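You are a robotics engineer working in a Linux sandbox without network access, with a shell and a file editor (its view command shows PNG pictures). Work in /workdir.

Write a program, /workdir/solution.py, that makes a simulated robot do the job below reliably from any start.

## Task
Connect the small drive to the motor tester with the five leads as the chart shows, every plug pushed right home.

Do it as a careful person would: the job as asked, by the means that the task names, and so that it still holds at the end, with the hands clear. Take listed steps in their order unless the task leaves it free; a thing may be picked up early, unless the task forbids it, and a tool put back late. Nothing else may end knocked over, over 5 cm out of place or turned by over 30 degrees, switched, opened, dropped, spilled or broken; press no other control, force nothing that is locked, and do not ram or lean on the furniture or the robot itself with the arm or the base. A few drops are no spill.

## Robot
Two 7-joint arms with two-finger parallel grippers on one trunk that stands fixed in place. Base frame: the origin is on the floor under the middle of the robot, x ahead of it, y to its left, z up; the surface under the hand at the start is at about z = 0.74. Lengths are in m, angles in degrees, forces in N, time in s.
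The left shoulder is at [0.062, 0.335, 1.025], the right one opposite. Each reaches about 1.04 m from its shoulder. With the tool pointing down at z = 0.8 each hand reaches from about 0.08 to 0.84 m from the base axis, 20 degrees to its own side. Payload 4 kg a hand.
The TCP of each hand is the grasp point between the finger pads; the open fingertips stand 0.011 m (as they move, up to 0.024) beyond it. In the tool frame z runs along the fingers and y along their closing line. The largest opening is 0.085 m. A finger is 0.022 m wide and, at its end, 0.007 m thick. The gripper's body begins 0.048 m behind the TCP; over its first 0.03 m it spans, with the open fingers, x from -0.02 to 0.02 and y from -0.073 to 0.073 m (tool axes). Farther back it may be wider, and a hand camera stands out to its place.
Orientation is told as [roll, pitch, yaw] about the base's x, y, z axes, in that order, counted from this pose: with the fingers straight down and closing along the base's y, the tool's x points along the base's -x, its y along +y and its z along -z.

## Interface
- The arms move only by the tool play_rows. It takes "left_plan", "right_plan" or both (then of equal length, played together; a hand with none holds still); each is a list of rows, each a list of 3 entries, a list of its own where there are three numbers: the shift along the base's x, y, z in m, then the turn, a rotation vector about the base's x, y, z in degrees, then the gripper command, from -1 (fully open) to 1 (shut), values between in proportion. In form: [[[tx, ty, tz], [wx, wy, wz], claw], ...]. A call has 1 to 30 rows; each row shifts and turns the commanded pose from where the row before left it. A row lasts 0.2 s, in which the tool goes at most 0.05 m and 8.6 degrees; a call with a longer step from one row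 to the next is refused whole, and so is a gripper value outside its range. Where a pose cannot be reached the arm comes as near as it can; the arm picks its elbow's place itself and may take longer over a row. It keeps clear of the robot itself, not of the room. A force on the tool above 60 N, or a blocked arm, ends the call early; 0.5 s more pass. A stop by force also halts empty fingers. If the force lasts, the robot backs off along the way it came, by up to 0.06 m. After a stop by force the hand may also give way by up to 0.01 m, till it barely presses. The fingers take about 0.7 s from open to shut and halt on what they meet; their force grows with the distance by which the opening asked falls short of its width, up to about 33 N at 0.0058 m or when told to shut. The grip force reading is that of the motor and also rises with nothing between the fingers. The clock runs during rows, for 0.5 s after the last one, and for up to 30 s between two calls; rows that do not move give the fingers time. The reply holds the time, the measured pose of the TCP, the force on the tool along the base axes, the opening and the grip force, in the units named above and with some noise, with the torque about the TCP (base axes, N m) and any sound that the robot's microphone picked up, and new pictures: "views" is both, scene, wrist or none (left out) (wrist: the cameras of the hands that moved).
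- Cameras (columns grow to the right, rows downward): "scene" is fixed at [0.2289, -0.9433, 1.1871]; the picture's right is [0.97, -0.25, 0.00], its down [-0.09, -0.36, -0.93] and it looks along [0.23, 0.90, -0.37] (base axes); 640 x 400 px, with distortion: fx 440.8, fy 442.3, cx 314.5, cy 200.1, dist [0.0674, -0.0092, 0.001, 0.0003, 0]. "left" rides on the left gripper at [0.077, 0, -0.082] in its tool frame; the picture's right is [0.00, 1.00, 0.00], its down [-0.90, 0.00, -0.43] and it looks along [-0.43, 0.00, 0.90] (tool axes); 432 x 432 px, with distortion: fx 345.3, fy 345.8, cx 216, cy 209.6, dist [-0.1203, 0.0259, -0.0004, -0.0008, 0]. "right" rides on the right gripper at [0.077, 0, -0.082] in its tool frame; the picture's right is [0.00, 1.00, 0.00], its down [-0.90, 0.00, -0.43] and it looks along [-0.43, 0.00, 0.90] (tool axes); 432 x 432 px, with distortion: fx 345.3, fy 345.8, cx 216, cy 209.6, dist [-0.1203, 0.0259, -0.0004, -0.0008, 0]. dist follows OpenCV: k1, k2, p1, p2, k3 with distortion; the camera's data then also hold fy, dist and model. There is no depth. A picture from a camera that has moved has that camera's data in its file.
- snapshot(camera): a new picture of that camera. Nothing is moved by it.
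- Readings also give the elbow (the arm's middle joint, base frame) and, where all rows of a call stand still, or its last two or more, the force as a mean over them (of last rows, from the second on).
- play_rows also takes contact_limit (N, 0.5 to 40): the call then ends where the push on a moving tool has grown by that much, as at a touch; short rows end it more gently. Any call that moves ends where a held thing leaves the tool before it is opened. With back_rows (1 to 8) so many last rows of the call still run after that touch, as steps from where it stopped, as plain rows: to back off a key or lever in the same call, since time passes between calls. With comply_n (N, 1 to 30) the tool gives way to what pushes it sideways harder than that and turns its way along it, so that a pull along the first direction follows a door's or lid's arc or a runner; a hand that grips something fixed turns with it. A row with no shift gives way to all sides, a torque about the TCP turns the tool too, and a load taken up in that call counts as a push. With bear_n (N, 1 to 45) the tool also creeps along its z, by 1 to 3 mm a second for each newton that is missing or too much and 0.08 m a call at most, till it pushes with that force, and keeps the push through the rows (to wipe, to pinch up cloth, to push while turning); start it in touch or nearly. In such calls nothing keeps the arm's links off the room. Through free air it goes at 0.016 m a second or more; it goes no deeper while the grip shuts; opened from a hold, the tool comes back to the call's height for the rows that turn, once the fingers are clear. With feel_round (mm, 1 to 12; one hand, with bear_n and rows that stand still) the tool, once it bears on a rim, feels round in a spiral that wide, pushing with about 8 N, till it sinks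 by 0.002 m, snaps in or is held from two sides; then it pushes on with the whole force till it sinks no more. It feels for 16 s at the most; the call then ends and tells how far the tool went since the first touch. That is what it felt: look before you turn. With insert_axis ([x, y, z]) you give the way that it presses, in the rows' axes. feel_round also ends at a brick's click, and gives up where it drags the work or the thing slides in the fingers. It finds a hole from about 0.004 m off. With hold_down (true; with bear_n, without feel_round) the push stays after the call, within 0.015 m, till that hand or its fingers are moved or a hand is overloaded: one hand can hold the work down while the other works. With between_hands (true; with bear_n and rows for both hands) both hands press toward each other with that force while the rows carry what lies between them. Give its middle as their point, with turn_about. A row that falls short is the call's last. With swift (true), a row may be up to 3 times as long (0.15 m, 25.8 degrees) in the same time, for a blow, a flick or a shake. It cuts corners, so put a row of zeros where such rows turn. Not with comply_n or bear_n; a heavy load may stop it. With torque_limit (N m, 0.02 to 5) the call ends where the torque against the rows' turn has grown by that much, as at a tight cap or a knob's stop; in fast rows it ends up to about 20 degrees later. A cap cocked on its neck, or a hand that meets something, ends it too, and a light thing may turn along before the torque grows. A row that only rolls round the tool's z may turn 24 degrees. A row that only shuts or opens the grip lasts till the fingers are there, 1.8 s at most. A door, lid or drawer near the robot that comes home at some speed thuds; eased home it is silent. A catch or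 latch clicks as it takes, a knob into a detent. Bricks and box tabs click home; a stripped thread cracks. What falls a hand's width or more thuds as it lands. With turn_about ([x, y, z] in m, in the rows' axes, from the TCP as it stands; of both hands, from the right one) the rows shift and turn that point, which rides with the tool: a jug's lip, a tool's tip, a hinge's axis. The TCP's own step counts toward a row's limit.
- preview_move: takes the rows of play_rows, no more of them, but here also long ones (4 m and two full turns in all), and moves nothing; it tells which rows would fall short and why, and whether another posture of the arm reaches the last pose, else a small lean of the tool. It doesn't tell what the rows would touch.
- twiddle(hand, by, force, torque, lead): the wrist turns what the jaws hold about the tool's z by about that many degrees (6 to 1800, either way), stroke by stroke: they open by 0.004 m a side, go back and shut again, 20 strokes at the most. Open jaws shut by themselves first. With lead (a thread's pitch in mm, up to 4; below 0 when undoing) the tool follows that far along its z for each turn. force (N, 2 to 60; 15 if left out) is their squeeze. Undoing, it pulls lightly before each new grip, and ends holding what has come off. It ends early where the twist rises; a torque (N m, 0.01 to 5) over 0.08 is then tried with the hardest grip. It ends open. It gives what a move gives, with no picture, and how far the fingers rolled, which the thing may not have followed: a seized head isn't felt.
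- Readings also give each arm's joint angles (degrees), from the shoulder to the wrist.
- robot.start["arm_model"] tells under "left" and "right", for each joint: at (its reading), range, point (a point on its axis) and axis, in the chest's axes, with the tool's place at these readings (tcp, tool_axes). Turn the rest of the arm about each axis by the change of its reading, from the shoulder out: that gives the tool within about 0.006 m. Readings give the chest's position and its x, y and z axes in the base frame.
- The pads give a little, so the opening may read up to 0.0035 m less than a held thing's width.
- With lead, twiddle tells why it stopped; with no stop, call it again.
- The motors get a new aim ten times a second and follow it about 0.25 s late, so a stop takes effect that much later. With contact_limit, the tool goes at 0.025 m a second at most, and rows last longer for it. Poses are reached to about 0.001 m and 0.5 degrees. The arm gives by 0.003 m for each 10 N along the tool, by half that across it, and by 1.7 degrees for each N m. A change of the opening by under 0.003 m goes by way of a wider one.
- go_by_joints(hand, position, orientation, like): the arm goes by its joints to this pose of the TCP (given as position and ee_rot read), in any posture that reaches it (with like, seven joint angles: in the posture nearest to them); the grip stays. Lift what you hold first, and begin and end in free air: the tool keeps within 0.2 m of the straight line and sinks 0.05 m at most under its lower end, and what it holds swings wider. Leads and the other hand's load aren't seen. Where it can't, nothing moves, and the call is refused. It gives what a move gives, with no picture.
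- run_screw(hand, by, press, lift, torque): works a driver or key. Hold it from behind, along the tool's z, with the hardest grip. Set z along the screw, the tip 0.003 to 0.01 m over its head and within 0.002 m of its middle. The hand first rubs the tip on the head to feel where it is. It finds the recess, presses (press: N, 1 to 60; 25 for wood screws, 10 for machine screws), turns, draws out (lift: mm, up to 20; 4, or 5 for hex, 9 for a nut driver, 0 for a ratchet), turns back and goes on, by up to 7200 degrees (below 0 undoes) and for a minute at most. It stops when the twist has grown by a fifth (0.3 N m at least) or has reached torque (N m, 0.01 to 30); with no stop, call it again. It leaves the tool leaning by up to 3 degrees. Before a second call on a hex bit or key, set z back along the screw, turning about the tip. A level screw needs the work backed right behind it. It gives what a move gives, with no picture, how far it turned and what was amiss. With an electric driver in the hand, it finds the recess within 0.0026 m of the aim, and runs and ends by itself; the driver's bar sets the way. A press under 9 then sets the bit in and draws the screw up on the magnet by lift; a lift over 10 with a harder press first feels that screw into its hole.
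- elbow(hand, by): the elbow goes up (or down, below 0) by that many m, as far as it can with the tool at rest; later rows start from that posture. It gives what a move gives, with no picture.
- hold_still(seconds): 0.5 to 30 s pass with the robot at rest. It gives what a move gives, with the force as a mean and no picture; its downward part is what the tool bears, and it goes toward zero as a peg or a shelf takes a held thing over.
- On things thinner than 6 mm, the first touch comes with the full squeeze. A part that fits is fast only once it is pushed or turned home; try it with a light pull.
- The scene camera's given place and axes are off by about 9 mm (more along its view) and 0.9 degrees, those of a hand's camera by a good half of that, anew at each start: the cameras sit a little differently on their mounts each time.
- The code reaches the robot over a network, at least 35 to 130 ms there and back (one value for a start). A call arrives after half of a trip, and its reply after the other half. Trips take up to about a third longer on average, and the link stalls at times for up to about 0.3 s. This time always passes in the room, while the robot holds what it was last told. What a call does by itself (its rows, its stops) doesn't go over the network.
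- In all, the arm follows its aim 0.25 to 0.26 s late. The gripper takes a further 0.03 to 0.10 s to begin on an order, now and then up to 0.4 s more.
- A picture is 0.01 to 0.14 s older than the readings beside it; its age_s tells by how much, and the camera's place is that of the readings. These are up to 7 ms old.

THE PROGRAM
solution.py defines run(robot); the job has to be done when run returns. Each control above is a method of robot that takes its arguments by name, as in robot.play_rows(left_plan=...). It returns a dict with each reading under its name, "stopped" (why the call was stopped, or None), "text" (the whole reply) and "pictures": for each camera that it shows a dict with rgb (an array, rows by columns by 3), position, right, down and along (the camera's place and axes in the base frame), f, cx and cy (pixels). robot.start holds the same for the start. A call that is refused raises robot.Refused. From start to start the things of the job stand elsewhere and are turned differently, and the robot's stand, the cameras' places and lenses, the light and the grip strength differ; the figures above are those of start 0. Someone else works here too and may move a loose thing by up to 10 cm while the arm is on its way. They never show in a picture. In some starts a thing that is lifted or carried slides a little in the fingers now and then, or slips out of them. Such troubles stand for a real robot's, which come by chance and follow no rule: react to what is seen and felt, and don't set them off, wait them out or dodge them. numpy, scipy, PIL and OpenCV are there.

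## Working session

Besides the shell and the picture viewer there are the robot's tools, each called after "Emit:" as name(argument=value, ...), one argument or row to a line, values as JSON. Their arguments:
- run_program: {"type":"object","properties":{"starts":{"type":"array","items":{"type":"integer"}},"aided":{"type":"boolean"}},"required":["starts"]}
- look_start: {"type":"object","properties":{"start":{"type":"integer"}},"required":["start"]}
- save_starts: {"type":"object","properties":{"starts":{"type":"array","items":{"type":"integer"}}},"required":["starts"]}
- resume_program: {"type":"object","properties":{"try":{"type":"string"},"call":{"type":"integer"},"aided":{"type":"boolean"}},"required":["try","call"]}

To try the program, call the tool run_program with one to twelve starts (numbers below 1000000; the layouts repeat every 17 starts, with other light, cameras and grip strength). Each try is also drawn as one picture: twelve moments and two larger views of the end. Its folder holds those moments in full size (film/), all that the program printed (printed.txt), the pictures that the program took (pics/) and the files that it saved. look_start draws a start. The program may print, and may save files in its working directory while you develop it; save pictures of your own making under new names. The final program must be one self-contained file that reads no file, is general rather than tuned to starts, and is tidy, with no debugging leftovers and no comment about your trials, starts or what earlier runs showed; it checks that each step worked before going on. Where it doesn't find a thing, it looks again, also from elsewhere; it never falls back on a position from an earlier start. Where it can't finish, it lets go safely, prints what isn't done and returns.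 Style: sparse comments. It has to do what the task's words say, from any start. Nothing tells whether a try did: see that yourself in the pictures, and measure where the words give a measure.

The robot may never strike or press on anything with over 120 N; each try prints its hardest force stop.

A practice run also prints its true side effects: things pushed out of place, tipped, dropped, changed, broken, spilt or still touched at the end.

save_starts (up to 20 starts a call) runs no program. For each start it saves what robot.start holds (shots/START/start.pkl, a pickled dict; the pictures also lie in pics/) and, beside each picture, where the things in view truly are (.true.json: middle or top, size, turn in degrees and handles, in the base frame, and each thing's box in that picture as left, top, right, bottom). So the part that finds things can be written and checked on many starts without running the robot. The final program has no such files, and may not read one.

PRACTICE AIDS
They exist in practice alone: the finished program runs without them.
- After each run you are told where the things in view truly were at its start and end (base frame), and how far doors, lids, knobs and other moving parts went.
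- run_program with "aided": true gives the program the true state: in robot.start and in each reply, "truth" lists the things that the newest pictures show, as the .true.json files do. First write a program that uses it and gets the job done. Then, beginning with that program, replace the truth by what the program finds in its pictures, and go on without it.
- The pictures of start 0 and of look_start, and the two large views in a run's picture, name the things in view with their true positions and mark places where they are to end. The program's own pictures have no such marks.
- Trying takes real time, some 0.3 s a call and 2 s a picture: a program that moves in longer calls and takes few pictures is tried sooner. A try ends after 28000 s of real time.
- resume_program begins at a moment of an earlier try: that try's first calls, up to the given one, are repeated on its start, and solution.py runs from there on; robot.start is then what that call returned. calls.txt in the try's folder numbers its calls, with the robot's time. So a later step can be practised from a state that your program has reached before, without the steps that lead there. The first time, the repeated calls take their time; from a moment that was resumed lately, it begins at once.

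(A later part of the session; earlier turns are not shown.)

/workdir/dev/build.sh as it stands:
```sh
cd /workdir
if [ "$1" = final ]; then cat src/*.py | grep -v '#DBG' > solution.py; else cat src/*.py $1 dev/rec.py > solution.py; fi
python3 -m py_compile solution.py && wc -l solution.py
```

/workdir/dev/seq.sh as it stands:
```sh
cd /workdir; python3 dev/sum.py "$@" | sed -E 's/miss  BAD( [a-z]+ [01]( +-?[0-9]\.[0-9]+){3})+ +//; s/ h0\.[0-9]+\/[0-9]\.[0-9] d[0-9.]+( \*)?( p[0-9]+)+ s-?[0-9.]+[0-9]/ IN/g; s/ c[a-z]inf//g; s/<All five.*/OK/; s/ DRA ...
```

Emit:
run_program(
  starts=[8019,8017,8018,8020,8022,8023,8024,8026,8028,8029,8032,8036],
  aided=true,
)

```text
start 8019: the program ran to its end; ended at 852 s after 332 calls; force stops 0; side effects: none; picture: runs/054_start8019/film.png
truly, at the start (base frame, m): blue lead middle [0.321, -0.05, 0.743]; blue plug middle [0.324, 0.232, 0.747], turned -1.0 degrees; blue plug middle [0.318, -0.332, 0.747], turned 179.0 degrees; white lead middle [0.344, -0.131, 0.743]; white plug middle [0.352, 0.148, 0.747], turned -2.0 degrees; white plug middle [0.336, -0.41, 0.747], turned 178.0 degrees; red lead middle [0.392, 0.051, 0.743]; red plug middle [0.392, 0.333, 0.747], turned 0.0 degrees; red plug middle [0.393, -0.231, 0.747], turned -180.0 degrees; green lead middle [0.487, -0.063, 0.743]; green plug middle [0.443, 0.214, 0.747], turned 10.0 degrees; green plug middle [0.546, -0.337, 0.747], turned -173.0 degrees; yellow lead middle [0.536, 0.054, 0.744]; yellow plug middle [0.59, 0.331, 0.747], turned -12.0 degrees; yellow plug middle [0.462, -0.217, 0.748], turned 160.0 degrees; wiring chart middle [0.843, -0.05, 0.963], turned -90.0 degrees
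truly, at the end (base frame, m): blue lead middle [0.408, -0.022, 0.768]; blue plug middle [0.546, 0.1, 0.796], turned -90.0 degrees; blue plug middle [0.546, -0.155, 0.796], turned -90.0 degrees; white lead middle [0.417, -0.137, 0.765]; white plug middle [0.543, 0.01, 0.796], turned -90.0 degrees; white plug middle [0.544, -0.29, 0.796], turned -90.0 degrees; red lead middle [0.438, -0.003, 0.774]; red plug middle [0.546, 0.19, 0.796], turned -90.0 degrees; red plug middle [0.546, -0.2, 0.796], turned -90.0 degrees; green lead middle [0.462, -0.024, 0.765]; green plug middle [0.546, 0.055, 0.796], turned -90.0 degrees; green plug middle [0.546, -0.11, 0.796], turned 90.0 degrees; yellow lead middle [0.443, -0.041, 0.77]; yellow plug middle [0.546, 0.145, 0.796], turned -90.0 degrees; yellow plug middle [0.546, -0.245, 0.796], turned 89.0 degrees
All five leads are connected as the chart shows, and every plug is home.

start 8017: the program ran to its end; ended at 810 s after 327 calls; force stops 0; side effects: none; picture: runs/054_start8017/film.png
truly, at the start (base frame, m): blue lead middle [0.336, 0.074, 0.745]; blue plug middle [0.343, 0.356, 0.747], turned 0.0 degrees; blue plug middle [0.335, -0.207, 0.747], turned -171.0 degrees; white lead middle [0.36, -0.037, 0.743]; white plug middle [0.325, 0.235, 0.747], turned -4.0 degrees; white plug middle [0.399, -0.311, 0.747], turned -173.0 degrees; red lead middle [0.44, 0.1, 0.743]; red plug middle [0.425, 0.382, 0.747], turned 3.0 degrees; red plug middle [0.456, -0.181, 0.747], turned -177.0 degrees; green lead middle [0.502, 0.063, 0.743]; green plug middle [0.495, 0.345, 0.747], turned 1.0 degrees; green plug middle [0.508, -0.219, 0.747], turned -179.0 degrees; yellow lead middle [0.565,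 0.098, 0.743]; yellow plug middle [0.56, 0.38, 0.747], turned 1.0 degrees; yellow plug middle [0.571, -0.184, 0.747], turned -179.0 degrees; wiring chart middle [0.893, 0.0, 0.963], turned -90.0 degrees
truly, at the end (base frame, m): blue lead middle [0.457, 0.02, 0.769]; blue plug middle [0.596, 0.15, 0.796], turned -90.0 degrees; blue plug middle [0.596, -0.105, 0.796], turned -90.0 degrees; white lead middle [0.465, -0.088, 0.773]; white plug middle [0.593, 0.06, 0.796], turned -90.0 degrees; white plug middle [0.593, -0.24, 0.796], turned -90.0 degrees; red lead middle [0.49, 0.045, 0.768]; red plug middle [0.596, 0.24, 0.796], turned -90.0 degrees; red plug middle [0.596, -0.15, 0.796], turned -90.0 degrees; green lead middle [0.452, 0.021, 0.764]; green plug middle [0.596, 0.105, 0.796], turned -90.0 degrees; green plug middle [0.596, -0.06, 0.796], turned -90.0 degrees; yellow lead middle [0.491, 0.002, 0.765]; yellow plug middle [0.596, 0.195, 0.796], turned -90.0 degrees; yellow plug middle [0.596, -0.195, 0.796], turned -89.0 degrees
All five leads are connected as the chart shows, and every plug is home.

start 8018: the program ran to its end; ended at 845 s after 329 calls; force stops 0; side effects: none; picture: runs/054_start8018/film.png
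truly, at the start (base frame, m): blue lead middle [0.328, -0.027, 0.743]; blue plug middle [0.326, 0.255, 0.747], turned 0.0 degrees; blue plug middle [0.33, -0.309, 0.747], turned -180.0 degrees; white lead middle [0.421, 0.0, 0.743]; white plug middle [0.431, 0.279, 0.747], turned -2.0 degrees; white plug middle [0.411, -0.28, 0.747], turned 178.0 degrees; red lead middle [0.402, 0.087, 0.743]; red plug middle [0.427, 0.368, 0.747], turned -6.0 degrees; red plug middle [0.38, -0.195, 0.747], turned 175.0 degrees; green lead middle [0.537, -0.131, 0.743]; green plug middle [0.496, 0.148, 0.747], turned 8.0 degrees; green plug middle [0.578, -0.409, 0.747], turned -174.0 degrees; yellow lead middle [0.547, 0.015, 0.744]; yellow plug middle [0.559, 0.297, 0.747], turned -3.0 degrees; yellow plug middle [0.509, -0.263, 0.748], turned 163.0 degrees
truly, at the end (base frame, m): blue lead middle [0.459, -0.023, 0.771]; blue plug middle [0.596, 0.1, 0.796], turned -90.0 degrees; blue plug middle [0.596, -0.155, 0.796], turned -90.0 degrees; white lead middle [0.467, -0.137, 0.764]; white plug middle [0.593, 0.01, 0.796], turned -90.0 degrees; white plug middle [0.593, -0.29, 0.795], turned -90.0 degrees; red lead middle [0.489, -0.003, 0.775]; red plug middle [0.596, 0.19, 0.796], turned -90.0 degrees; red plug middle [0.596, -0.2, 0.796], turned -90.0 degrees; green lead middle [0.503, -0.104, 0.773]; green plug middle [0.596, 0.055, 0.796], turned 91.0 degrees; green plug middle [0.596, -0.11, 0.796], turned -90.0 degrees; yellow lead middle [0.514, -0.029, 0.77]; yellow plug middle [0.596, 0.145, 0.796], turned -90.0 degrees; yellow plug middle [0.596, -0.245, 0.796], turned -89.0 degrees
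All five leads are connected as the chart shows, and every plug is home.

start 8020: the program ran to its end; ended at 842 s after 334 calls; force stops 0; side effects: none; picture: runs/054_start8020/film.png
truly, at the start (base frame, m): blue lead middle [0.375, 0.107, 0.743]; blue plug middle [0.383, 0.389, 0.747], turned -2.0 degrees; blue plug middle [0.368, -0.175, 0.747], turned 178.0 degrees; white lead middle [0.433, -0.098, 0.743]; white plug middle [0.454, 0.18, 0.747], turned -5.0 degrees; white plug middle [0.413, -0.376, 0.747], turned 175.0 degrees; red lead middle [0.487, 0.086, 0.744]; red plug middle [0.508, 0.367, 0.747], turned -7.0 degrees; red plug middle [0.46, -0.194, 0.747], turned 165.0 degrees; green lead middle [0.554, -0.083, 0.743]; green plug middle [0.594, 0.195, 0.747], turned -9.0 degrees; green plug middle [0.504, -0.36, 0.747], turned 172.0 degrees; yellow lead middle [0.504, 0.082, 0.745]; yellow plug middle [0.455, 0.36, 0.747], turned 9.0 degrees; yellow plug middle [0.56, -0.193, 0.748], turned -161.0 degrees
truly, at the end (base frame, m): blue lead middle [0.458, 0.027, 0.773]; blue plug middle [0.596, 0.15, 0.796], turned -90.0 degrees; blue plug middle [0.596, -0.105, 0.796], turned -90.0 degrees; white lead middle [0.467, -0.085, 0.765]; white plug middle [0.593, 0.06, 0.796], turned -90.0 degrees; white plug middle [0.593, -0.24, 0.796], turned -90.0 degrees; red lead middle [0.49, 0.043, 0.778]; red plug middle [0.596, 0.24, 0.796], turned -90.0 degrees; red plug middle [0.596, -0.15, 0.796], turned -90.0 degrees; green lead middle [0.482, -0.033, 0.771]; green plug middle [0.596, 0.105, 0.796], turned 90.0 degrees; green plug middle [0.596, -0.06, 0.796], turned -90.0 degrees; yellow lead middle [0.491, 0.001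, 0.767]; yellow plug middle [0.596, 0.195, 0.796], turned -90.0 degrees; yellow plug middle [0.596, -0.195, 0.796], turned -90.0 degrees
All five leads are connected as the chart shows, and every plug is home.

start 8022: the program ran to its end; ended at 987 s after 375 calls; force stops 0; side effects: none; picture: runs/054_start8022/film.png
truly, at the start (base frame, m): blue lead middle [0.474, -0.011, 0.744]; blue plug middle [0.426, 0.266, 0.747], turned 10.0 degrees; blue plug middle [0.519, -0.289, 0.748], turned -175.0 degrees; white lead middle [0.54, -0.066, 0.743]; white plug middle [0.596, 0.206, 0.747], turned -10.0 degrees; white plug middle [0.47, -0.335, 0.747], turned 168.0 degrees; red lead middle [0.505, -0.009, 0.745]; red plug middle [0.487, 0.271, 0.747], turned 4.0 degrees; red plug middle [0.562, -0.283, 0.747], turned -159.0 degrees; green lead middle [0.556, -0.112, 0.75]; green plug middle [0.566, 0.158, 0.748], turned 14.0 degrees; green plug middle [0.551, -0.377, 0.749], turned -151.0 degrees; yellow lead middle [0.637, -0.063, 0.743]; yellow plug middle [0.64, 0.219, 0.747], turned -1.0 degrees; yellow plug middle [0.633, -0.345, 0.747], turned 179.0 degrees
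truly, at the end (base frame, m): blue lead middle [0.509, -0.077, 0.764]; blue plug middle [0.646, 0.05, 0.796], turned -90.0 degrees; blue plug middle [0.646, -0.205, 0.796], turned -90.0 degrees; white lead middle [0.536, -0.154, 0.767]; white plug middle [0.643, -0.04, 0.796], turned -91.0 degrees; white plug middle [0.643, -0.34, 0.796], turned -90.0 degrees; red lead middle [0.537, -0.061, 0.769]; red plug middle [0.646, 0.14, 0.796], turned -173.0 degrees; red plug middle [0.646, -0.25, 0.796], turned -90.0 degrees; green lead middle [0.507, -0.103, 0.766]; green plug middle [0.646, 0.005, 0.796], turned -89.0 degrees; green plug middle [0.646, -0.16, 0.796], turned -89.0 degrees; yellow lead middle [0.54, -0.1, 0.769]; yellow plug middle [0.646, 0.095, 0.796], turned -90.0 degrees; yellow plug middle [0.646, -0.295, 0.796], turned -89.0 degrees
All five leads are connected as the chart shows, and every plug is home.

start 8023: the program ran to its end; ended at 986 s after 409 calls; force stops 0; side effects: none; picture: runs/054_start8023/film.png
truly, at the start (base frame, m): blue lead middle [0.391, 0.088, 0.743]; blue plug middle [0.439, 0.366, 0.747], turned -10.0 degrees; blue plug middle [0.343, -0.19, 0.747], turned 170.0 degrees; white lead middle [0.484, 0.1, 0.743]; white plug middle [0.492, 0.372, 0.747], turned 15.0 degrees; white plug middle [0.468, -0.17, 0.747], turned -165.0 degrees; red lead middle [0.511, -0.105, 0.743]; red plug middle [0.592, 0.165, 0.747], turned -16.0 degrees; red plug middle [0.448, -0.379, 0.747], turned 173.0 degrees; green lead middle [0.472, -0.049, 0.746]; green plug middle [0.465, 0.232, 0.747], turned -7.0 degrees; green plug middle [0.501, -0.329, 0.747], turned -178.0 degrees; yellow lead middle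 [0.556, 0.079, 0.745]; yellow plug middle [0.593, 0.359, 0.747], turned -7.0 degrees; yellow plug middle [0.516, -0.2, 0.747], turned 172.0 degrees
truly, at the end (base frame, m): blue lead middle [0.458, 0.026, 0.769]; blue plug middle [0.596, 0.15, 0.796], turned -90.0 degrees; blue plug middle [0.596, -0.105, 0.796], turned -90.0 degrees; white lead middle [0.464, -0.086, 0.774]; white plug middle [0.593, 0.06, 0.797], turned -90.0 degrees; white plug middle [0.594, -0.24, 0.796], turned -90.0 degrees; red lead middle [0.497, 0.04, 0.766]; red plug middle [0.596, 0.24, 0.796], turned -90.0 degrees; red plug middle [0.596, -0.15, 0.796], turned -90.0 degrees; green lead middle [0.465, -0.023, 0.771]; green plug middle [0.596, 0.105, 0.796], turned 90.0 degrees; green plug middle [0.596, -0.06, 0.796], turned -90.0 degrees; yellow lead middle [0.491, 0.005, 0.775]; yellow plug middle [0.596, 0.195, 0.796], turned -90.0 degrees; yellow plug middle [0.596, -0.195, 0.796], turned 90.0 degrees
All five leads are connected as the chart shows, and every plug is home.

start 8024: the program ran to its end; ended at 936 s after 383 calls; force stops 0; side effects: none; picture: runs/054_start8024/film.png
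truly, at the start (base frame, m): blue lead middle [0.313, 0.021, 0.743]; blue plug middle [0.313, 0.303, 0.747], turned 0.0 degrees; blue plug middle [0.314, -0.261, 0.747], turned -180.0 degrees; white lead middle [0.408, -0.173, 0.743]; white plug middle [0.368, 0.104, 0.747], turned 9.0 degrees; white plug middle [0.456, -0.448, 0.747], turned -169.0 degrees; red lead middle [0.46, -0.193, 0.743]; red plug middle [0.42, 0.087, 0.747], turned 6.0 degrees; red plug middle [0.501, -0.472, 0.747], turned -173.0 degrees; green lead middle [0.427, -0.073, 0.743]; green plug middle [0.394, 0.206, 0.747], turned 4.0 degrees; green plug middle [0.495, -0.346, 0.748], turned -159.0 degrees; yellow lead middle [0.482, 0.014, 0.744]; yellow plug middle [0.511, 0.294, 0.747], turned -5.0 degrees; yellow plug middle [0.416, -0.258, 0.752], turned 156.0 degrees
truly, at the end (base frame, m): blue lead middle [0.408, -0.073, 0.768]; blue plug middle [0.546, 0.05, 0.796], turned -90.0 degrees; blue plug middle [0.546, -0.205, 0.796], turned -90.0 degrees; white lead middle [0.416, -0.184, 0.768]; white plug middle [0.543, -0.04, 0.796], turned -90.0 degrees; white plug middle [0.544, -0.34, 0.796], turned -90.0 degrees; red lead middle [0.442, -0.062, 0.768]; red plug middle [0.546, 0.14, 0.796], turned -90.0 degrees; red plug middle [0.546, -0.25, 0.796], turned -90.0 degrees; green lead middle [0.404, -0.067, 0.763]; green plug middle [0.546, 0.005, 0.796], turned -90.0 degrees; green plug middle [0.546, -0.16, 0.796], turned -90.0 degrees; yellow lead middle [0.439, -0.095, 0.773]; yellow plug middle [0.546, 0.095, 0.796], turned -90.0 degrees; yellow plug middle [0.546, -0.295, 0.796], turned -90.0 degrees
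All five leads are connected as the chart shows, and every plug is home.

start 8026: the program ran to its end; ended at 895 s after 337 calls; force stops 0; side effects: none; picture: runs/054_start8026/film.png
truly, at the start (base frame, m): blue lead middle [0.35, -0.024, 0.743]; blue plug middle [0.365, 0.258, 0.747], turned -3.0 degrees; blue plug middle [0.335, -0.305, 0.747], turned 177.0 degrees; white lead middle [0.457, -0.234, 0.743]; white plug middle [0.439, 0.045, 0.747], turned 5.0 degrees; white plug middle [0.486, -0.512, 0.747], turned -174.0 degrees; red lead middle [0.408, -0.032, 0.743]; red plug middle [0.404, 0.248, 0.747], turned 7.0 degrees; red plug middle [0.434, -0.306, 0.747], turned -159.0 degrees; green lead middle [0.585, -0.009, 0.743]; green plug middle [0.605, 0.273, 0.747], turned -4.0 degrees; green plug middle [0.565, -0.29, 0.747], turned 176.0 degrees; yellow lead middle [0.509, -0.136, 0.744]; yellow plug middle [0.566, 0.14, 0.747], turned -12.0 degrees; yellow plug middle [0.449, -0.411, 0.748], turned 166.0 degrees
truly, at the end (base frame, m): blue lead middle [0.458, -0.075, 0.769]; blue plug middle [0.596, 0.05, 0.796], turned -90.0 degrees; blue plug middle [0.596, -0.205, 0.796], turned -90.0 degrees; white lead middle [0.48, -0.158, 0.77]; white plug middle [0.593, -0.04, 0.796], turned -90.0 degrees; white plug middle [0.594, -0.34, 0.796], turned -90.0 degrees; red lead middle [0.494, -0.073, 0.778]; red plug middle [0.596, 0.14, 0.796], turned -90.0 degrees; red plug middle [0.596, -0.25, 0.796], turned -90.0 degrees; green lead middle [0.458, -0.047, 0.764]; green plug middle [0.596, 0.005, 0.796], turned -90.0 degrees; green plug middle [0.596, -0.16, 0.796], turned -90.0 degrees; yellow lead middle [0.49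, -0.097, 0.769]; yellow plug middle [0.596, 0.095, 0.796], turned -90.0 degrees; yellow plug middle [0.596, -0.295, 0.796], turned -90.0 degrees
All five leads are connected as the chart shows, and every plug is home.

start 8028: the program ran to its end; ended at 867 s after 341 calls; force stops 0; side effects: none; picture: runs/054_start8028/film.png
truly, at the start (base frame, m): blue lead middle [0.24, 0.005, 0.743]; blue plug middle [0.245, -0.277, 0.747], turned -179.0 degrees; white lead middle [0.31, 0.163, 0.743]; white plug middle [0.3, 0.442, 0.747], turned 2.0 degrees; white plug middle [0.32, -0.117, 0.747], turned -178.0 degrees; red lead middle [0.44, -0.051, 0.743]; red plug middle [0.465, 0.229, 0.747], turned -5.0 degrees; red plug middle [0.419, -0.331, 0.747], turned 176.0 degrees; green lead middle [0.449, -0.043, 0.744]; green plug middle [0.403, 0.235, 0.747], turned 7.0 degrees; green plug middle [0.49, -0.321, 0.747], turned -175.0 degrees; yellow lead middle [0.38, 0.09, 0.743]; yellow plug middle [0.389, 0.371, 0.747], turned -2.0 degrees; yellow plug middle [0.371, -0.192, 0.747], turned 178.0 degrees; wiring chart middle [0.793, 0.05, 0.963], turned -90.0 degrees
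truly, at the end (base frame, m): blue lead middle [0.358, 0.074, 0.769]; blue plug middle [0.496, 0.2, 0.796], turned -90.0 degrees; blue plug middle [0.496, -0.055, 0.796], turned -90.0 degrees; white lead middle [0.384, -0.007, 0.767]; white plug middle [0.493, 0.11, 0.796], turned -90.0 degrees; white plug middle [0.493, -0.189, 0.796], turned -92.0 degrees; red lead middle [0.394, 0.083, 0.768]; red plug middle [0.496, 0.29, 0.796], turned 53.0 degrees; red plug middle [0.496, -0.1, 0.796], turned -90.0 degrees; green lead middle [0.354, 0.058, 0.764]; green plug middle [0.496, 0.155, 0.796], turned -90.0 degrees; green plug middle [0.496, -0.01, 0.796], turned -90.0 degrees; yellow lead middle [0.392, 0.048, 0.765]; yellow plug middle [0.496, 0.245, 0.796], turned -90.0 degrees; yellow plug middle [0.496, -0.145, 0.796], turned -90.0 degrees
All five leads are connected as the chart shows, and every plug is home.

start 8029: the program ran to its end; ended at 926 s after 360 calls; force stops 0; side effects: none; picture: runs/054_start8029/film.png
truly, at the start (base frame, m): blue lead middle [0.337, -0.039, 0.743]; blue plug middle [0.343, 0.243, 0.747], turned -1.0 degrees; blue plug middle [0.332, -0.321, 0.747], turned 179.0 degrees; white lead middle [0.403, -0.04, 0.743]; white plug middle [0.403, 0.239, 0.747], turned 0.0 degrees; white plug middle [0.404, -0.32, 0.747], turned -180.0 degrees; red lead middle [0.535, -0.196, 0.743]; red plug middle [0.573, 0.082, 0.747], turned -1.0 degrees; red plug middle [0.487, -0.473, 0.747], turned 174.0 degrees; green lead middle [0.522, -0.092, 0.746]; green plug middle [0.484, 0.184, 0.747], turned -7.0 degrees; green plug middle [0.588, -0.363, 0.747], turned -173.0 degrees; yellow lead middle [0.486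, 0.013, 0.745]; yellow plug middle [0.498, 0.293, 0.747], turned -178.0 degrees; yellow plug middle [0.521, -0.254, 0.753], turned 30.0 degrees
truly, at the end (base frame, m): blue lead middle [0.457, -0.077, 0.774]; blue plug middle [0.596, 0.05, 0.796], turned -90.0 degrees; blue plug middle [0.596, -0.205, 0.796], turned -90.0 degrees; white lead middle [0.465, -0.186, 0.771]; white plug middle [0.593, -0.04, 0.795], turned -90.0 degrees; white plug middle [0.594, -0.34, 0.796], turned -90.0 degrees; red lead middle [0.493, -0.054, 0.764]; red plug middle [0.596, 0.14, 0.796], turned -90.0 degrees; red plug middle [0.596, -0.25, 0.796], turned -90.0 degrees; green lead middle [0.452, -0.084, 0.768]; green plug middle [0.596, 0.005, 0.796], turned -90.0 degrees; green plug middle [0.596, -0.16, 0.796], turned 90.0 degrees; yellow lead middle [0.493, -0.1, 0.772]; yellow plug middle [0.596, 0.095, 0.796], turned 90.0 degrees; yellow plug middle [0.596, -0.295, 0.796], turned 90.0 degrees
All five leads are connected as the chart shows, and every plug is home.

start 8032: the program ran to its end; ended at 944 s after 347 calls; force stops 0; side effects: none; picture: runs/054_start8032/film.png
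truly, at the start (base frame, m): blue lead middle [0.403, 0.049, 0.743]; blue plug middle [0.403, 0.331, 0.747], turned 0.0 degrees; blue plug middle [0.403, -0.233, 0.747], turned 180.0 degrees; white lead middle [0.445, -0.077, 0.743]; white plug middle [0.443, 0.203, 0.747], turned 0.0 degrees; white plug middle [0.447, -0.356, 0.747], turned -180.0 degrees; red lead middle [0.498, 0.036, 0.743]; red plug middle [0.51, 0.317, 0.747], turned -2.0 degrees; red plug middle [0.488, -0.246, 0.747], turned 178.0 degrees; green lead middle [0.621, 0.053, 0.744]; green plug middle [0.629, 0.332, 0.747], turned -13.0 degrees; green plug middle [0.625, -0.228, 0.747], turned 177.0 degrees; yellow lead middle [0.632, 0.127, 0.745]; yellow plug middle [0.702, 0.399, 0.747], turned -24.0 degrees; yellow plug middle [0.58, -0.148, 0.748], turned 164.0 degrees
truly, at the end (base frame, m): blue lead middle [0.509, 0.023, 0.77]; blue plug middle [0.646, 0.15, 0.796], turned -90.0 degrees; blue plug middle [0.646, -0.105, 0.796], turned -90.0 degrees; white lead middle [0.516, -0.088, 0.767]; white plug middle [0.643, 0.06, 0.796], turned -90.0 degrees; white plug middle [0.643, -0.24, 0.796], turned -90.0 degrees; red lead middle [0.537, 0.047, 0.765]; red plug middle [0.646, 0.24, 0.796], turned -90.0 degrees; red plug middle [0.646, -0.15, 0.796], turned -91.0 degrees; green lead middle [0.531, 0.044, 0.772]; green plug middle [0.646, 0.105, 0.796], turned -90.0 degrees; green plug middle [0.646, -0.06, 0.796], turned -89.0 degrees; yellow lead middle [0.541, 0.006, 0.772]; yellow plug middle [0.646, 0.195, 0.796], turned -90.0 degrees; yellow plug middle [0.646, -0.195, 0.796], turned 89.0 degrees
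All five leads are connected as the chart shows, and every plug is home.

start 8036: the program ran to its end; ended at 855 s after 338 calls; force stops 0; side effects: none; picture: runs/054_start8036/film.png
truly, at the start (base frame, m): blue lead middle [0.321, -0.05, 0.743]; blue plug middle [0.324, 0.232, 0.747], turned -1.0 degrees; blue plug middle [0.318, -0.332, 0.747], turned 179.0 degrees; white lead middle [0.344, -0.131, 0.743]; white plug middle [0.352, 0.148, 0.747], turned -2.0 degrees; white plug middle [0.336, -0.41, 0.747], turned 178.0 degrees; red lead middle [0.392, 0.051, 0.743]; red plug middle [0.392, 0.333, 0.747], turned 0.0 degrees; red plug middle [0.393, -0.231, 0.747], turned -180.0 degrees; green lead middle [0.487, -0.063, 0.743]; green plug middle [0.443, 0.214, 0.747], turned 10.0 degrees; green plug middle [0.546, -0.337, 0.747], turned -173.0 degrees; yellow lead middle [0.536, 0.054, 0.744]; yellow plug middle [0.59, 0.331, 0.747], turned -12.0 degrees; yellow plug middle [0.462, -0.217, 0.748], turned 160.0 degrees; wiring chart middle [0.843, -0.05, 0.963], turned -90.0 degrees
truly, at the end (base frame, m): blue lead middle [0.408, -0.024, 0.77]; blue plug middle [0.546, 0.1, 0.796], turned -90.0 degrees; blue plug middle [0.546, -0.155, 0.796], turned -90.0 degrees; white lead middle [0.414, -0.137, 0.772]; white plug middle [0.543, 0.01, 0.796], turned -90.0 degrees; white plug middle [0.544, -0.29, 0.796], turned -90.0 degrees; red lead middle [0.44, -0.005, 0.769]; red plug middle [0.546, 0.19, 0.796], turned -90.0 degrees; red plug middle [0.546, -0.2, 0.796], turned -90.0 degrees; green lead middle [0.408, -0.053, 0.767]; green plug middle [0.546, 0.055, 0.796], turned 166.0 degrees; green plug middle [0.546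, -0.11, 0.796], turned -90.0 degrees; yellow lead middle [0.441, -0.05, 0.766]; yellow plug middle [0.546, 0.145, 0.796], turned -90.0 degrees; yellow plug middle [0.546, -0.245, 0.796], turned -90.0 degrees
All five leads are connected as the chart shows, and every plug is home.
```

```bash
cd /workdir && cp dev/final_v11.py solution.py && sh dev/seq.sh runs/054* | sed -E 's/^(== [^|]*\|).*<begin>/\1/' | cut -c1-1500
```

```text
== runs/054_start8017 | | 5 yellow1~1.9 | 6 green1 IN | 7 green0 IN | 8 yellow0 IN | 9 yellow1 IN | 10 red1 IN | 11 red0 IN | 12 white0 h0.78/6.1 d2.2 * d11.4 p5 p7 s-0.6 | 13 blue1 w0.13/0.00 IN | 14 white1 IN | 15 blue0 IN.... cw0.6..... OK | 
== runs/054_start8018 | | 5 green1~1.0 | 6 green1 IN | 7 green0 IN | 8 yellow0 IN | 9 yellow1 IN | 10 red0~0.9 | 11 red0 IN | 12 red1 w0.02/0.00 IN | 13 white0 <both True> IN h0.69/2.4 d2.6 * d14.3 p5 p8 s-1.9 | 14 blue0 IN | 15 blue1 IN.......... OK | 
== runs/054_start8019 | | 5 green1~1.9 | 6 yellow0~2.8 | 8 yellow0 IN | 9 yellow1 IN | 10 green0 IN | 11 green1 w0.19/0.18 <ahead 0.015> IN | 12 red0 IN | 13 red1 IN | 14 blue1 w0.06/0.00 IN | 15 white0 <both True> IN h0.66/4.8 d2.3 * d11.9 p6 p11 s-0.4 | 16 blue0 IN.......... OK | 
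== runs/054_start8020 | | 5 yellow1~1.5 | 6 green0~1.6 | 7 green1 h0.70/1.0 d1.2 d13.0 * p6 p7 s-1.6 | 8 green0 w0.28/0.00 IN | 9 yellow0 IN | 10 yellow1 IN | 11 red1 IN | 12 red0 IN | 13 white0 <both True> h0.84/6.5 d1.2 d10.8 * p4 p8 s0.4 IN | 14 blue0 IN | 15 blue1 IN.... cw0.6..... OK | 
== runs/054_start8022 | | 9 white0~2.3 | 10 yellow1~1.9 | 11 yellow0~1.7 | 12 yellow0~2.8 | 13 green0 IN | 14 green1~2.9 | 15 green1 w0.03/0.00 IN | 16 white0 IN | 17 blue0 IN | 18 blue1 w0.20/0.00 IN | 19 yellow0 IN | 20 yellow1~2.0 | 21 yellow1~1.2 | 22 yellow1 IN | 23 white1 h0.65/0.9 d2.9 * d12.0 p5 p9 s-1.4 | 24 red1 IN | 25 red0 IN.......... OK | 
== runs/054_start8023 | | 7 yellow0~0.7 | 9 red0~2.4 | 11 green1 h0.76/4.0 d0.3 d12.7 * p4 p9 s0.2 | 14 green0 w0.05/0.00 h0.73/7.2 d0.7 d14.0 * p5 p10 s-0.6 | 16 red1 h0.84/4.3 d1.6 d12.7 * p6 p9 s0.1 | 19 red0 w0.09/0.00 IN | 22 yellow0 IN | 25 yellow1 w0.27/0.00 h0.82/2.9 d0.2 d12.2 * p4 p7 s0.8 | 27 blue1~1.0 | 28 blue1 IN | 29 blue0 h0.74/5.7 d0.3 d12.6 * p-3 p2 p6 s-0.0 | 30 white0 <both True> IN IN.......... OK | 
== runs/054_start8024 | | 11 yellow0 IN | 15 green1 w0.17/0.00 IN | 16 yellow1 <pick failed -0.0012 -0.0018 0.0215 0.7733> | 17 green0 h0.75/12.4 d7.0 * p6 p8 s-1.2 | 18 blue0 IN | 19 blue1 IN | 20 yellow1~2.4 | 21 yellow1 IN | 22 red1~0.5 | 23 red1 IN | 24 red0 IN | 25 white0 <both True> IN IN.......... OK | 
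== runs/054_start8026 | | 5 yellow0~0.7 | 6 green1~0.7 | 7 green0~0.6 | 8 white1 <both True> IN h0.79/1.5 d2.1 d11.7 * p4 p9 s-1.5 | 9 green0 IN | 10 green1 <hooked> | 11 yellow1 IN | 12 green1~1.7 | 13 green1 IN | 14 yellow0 IN | 15 red1 h0.70/5.7 d1.5 * d17.8 p3 p9 s-1.6 | 16 red0 h0.86/7.2 d0.9 d13.5 * p5 p9 s-1.1 | 17 blue1 IN | 18 blue0 IN.......... OK | 
== runs/054_start8028 | | 5 blue0~1.6 | 6 blue1~0.7 | 7 red0~3.2 | 10 yellow0 IN | 11 yellow1 IN | 12 white0 <both True> IN h0.69/2.2 d2.2 d8.9 * p5 p8 s0.1 | 13 green1 IN | 14 green0~1.3 | 15 green0 IN | 16 red1 IN | 17 red0 IN | 18 blue1 IN | 19 blue0 IN.......... OK | 
== runs/054_start8029 | | 5 green1~2.4 | 6 red0~2.0 | 7 green0 IN | 8 red0 IN | 9 green1 IN | 10 red1~1.2 | 11 red1 IN | 12 yellow0 IN | 13 yellow1 h0.69/5.0 d1.6 d14.9 * p5 p9 s-1.7 | 14 white0 <both True> h0.86/6.1 d3.9 d9.6 * p5 p10 s0.5 IN | 15 blue1 h0.70/0.7 d0.8 d12.8 * p5 p8 s-0.8 | 16 blue0 h0.71/6.2 d0.8 d13.7 * p3 p7 s-1.2.......... OK | 
== runs/054_start8032 | | 5 yellow1~0.5 | 6 green1~1.0 | 7 green0~1.5 | 8 yellow0~4.5 | 10 yellow0 REACH REACH IN | 11 green0 | 12 green0 | 13 green0 | 14 yellow1 w0.18/0.00 IN | 15 green0 IN | 16 green1 IN | 17 red0 IN | 18 red1 h0.69/2.4 d1.8 d13.1 * p3 p7 p11 s-2.2 | 19 blue1 h0.70/2.9 d1.8 * d18.5 p5 p10 s-1.9 | 20 blue0 IN | 21 white0 h0.72/6.0 d1.2 * d11.4 p4 p9 s-0.1 | 22 white1 h0.62/2.8 d0.1 * d12.0 p2 p8 s-0.6.......... OK | 
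== runs/054_start8036 | | 5 yellow1~0.7 | 6 green1~1.2 | 7 yellow0~1.4 | 8 yellow0 IN | 9 yellow1 w0.08/0.00 IN | 10 green1 h0.72/3.5 d2.5 d13.1 p6 p8 s2.8 * p6 p9 s-1.3 | 11 green0 IN | 12 red1 w0.15/0.00 IN | 13 red0 IN | 14 white0 <both True> IN IN | 15 blue1 IN | 16 blue0 IN.......... OK | 
```

```bash
cd /workdir && cp -r src src_v12; sh dev/build.sh final; cp solution.py dev/final_v12.py; awk 'length>100' solution.py | wc -l; wc -l solution.py; grep -n "print(\|DBG\|open(\|truth\|imwrite" solution.py; python3 -m pyflakes solution.py 2>&1 | head
```

```text
1440 solution.py
0
1440 solution.py
569:        nearest = np.where(is_open(points, fringes=True), np.inf, 0)
579:        self.lead("white")[~is_open(points)] = 0
772:    def is_open(self, points, margin=0.004, fringes=False):
822:            if not crowded and self.is_open(corner + 0.04 * heading(yaw), 0.04) and all(
889:                and place.is_open(np.array([goal, result.centre]), 0.04).all()
918:                + 0.5 * (not place.is_open(plug.centre, 0.07)))
1121:            pushed_off = not self.is_open(plug.at([0.1, 0, 0]), 0.04)
1435:        print("All five leads are connected as the chart shows, and every plug is home.")
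1438:        print(f"Not finished: {trouble}. Not plugged in: {left or 'none, but not all seen home'}.")
python3.13: No module named pyflakes
```

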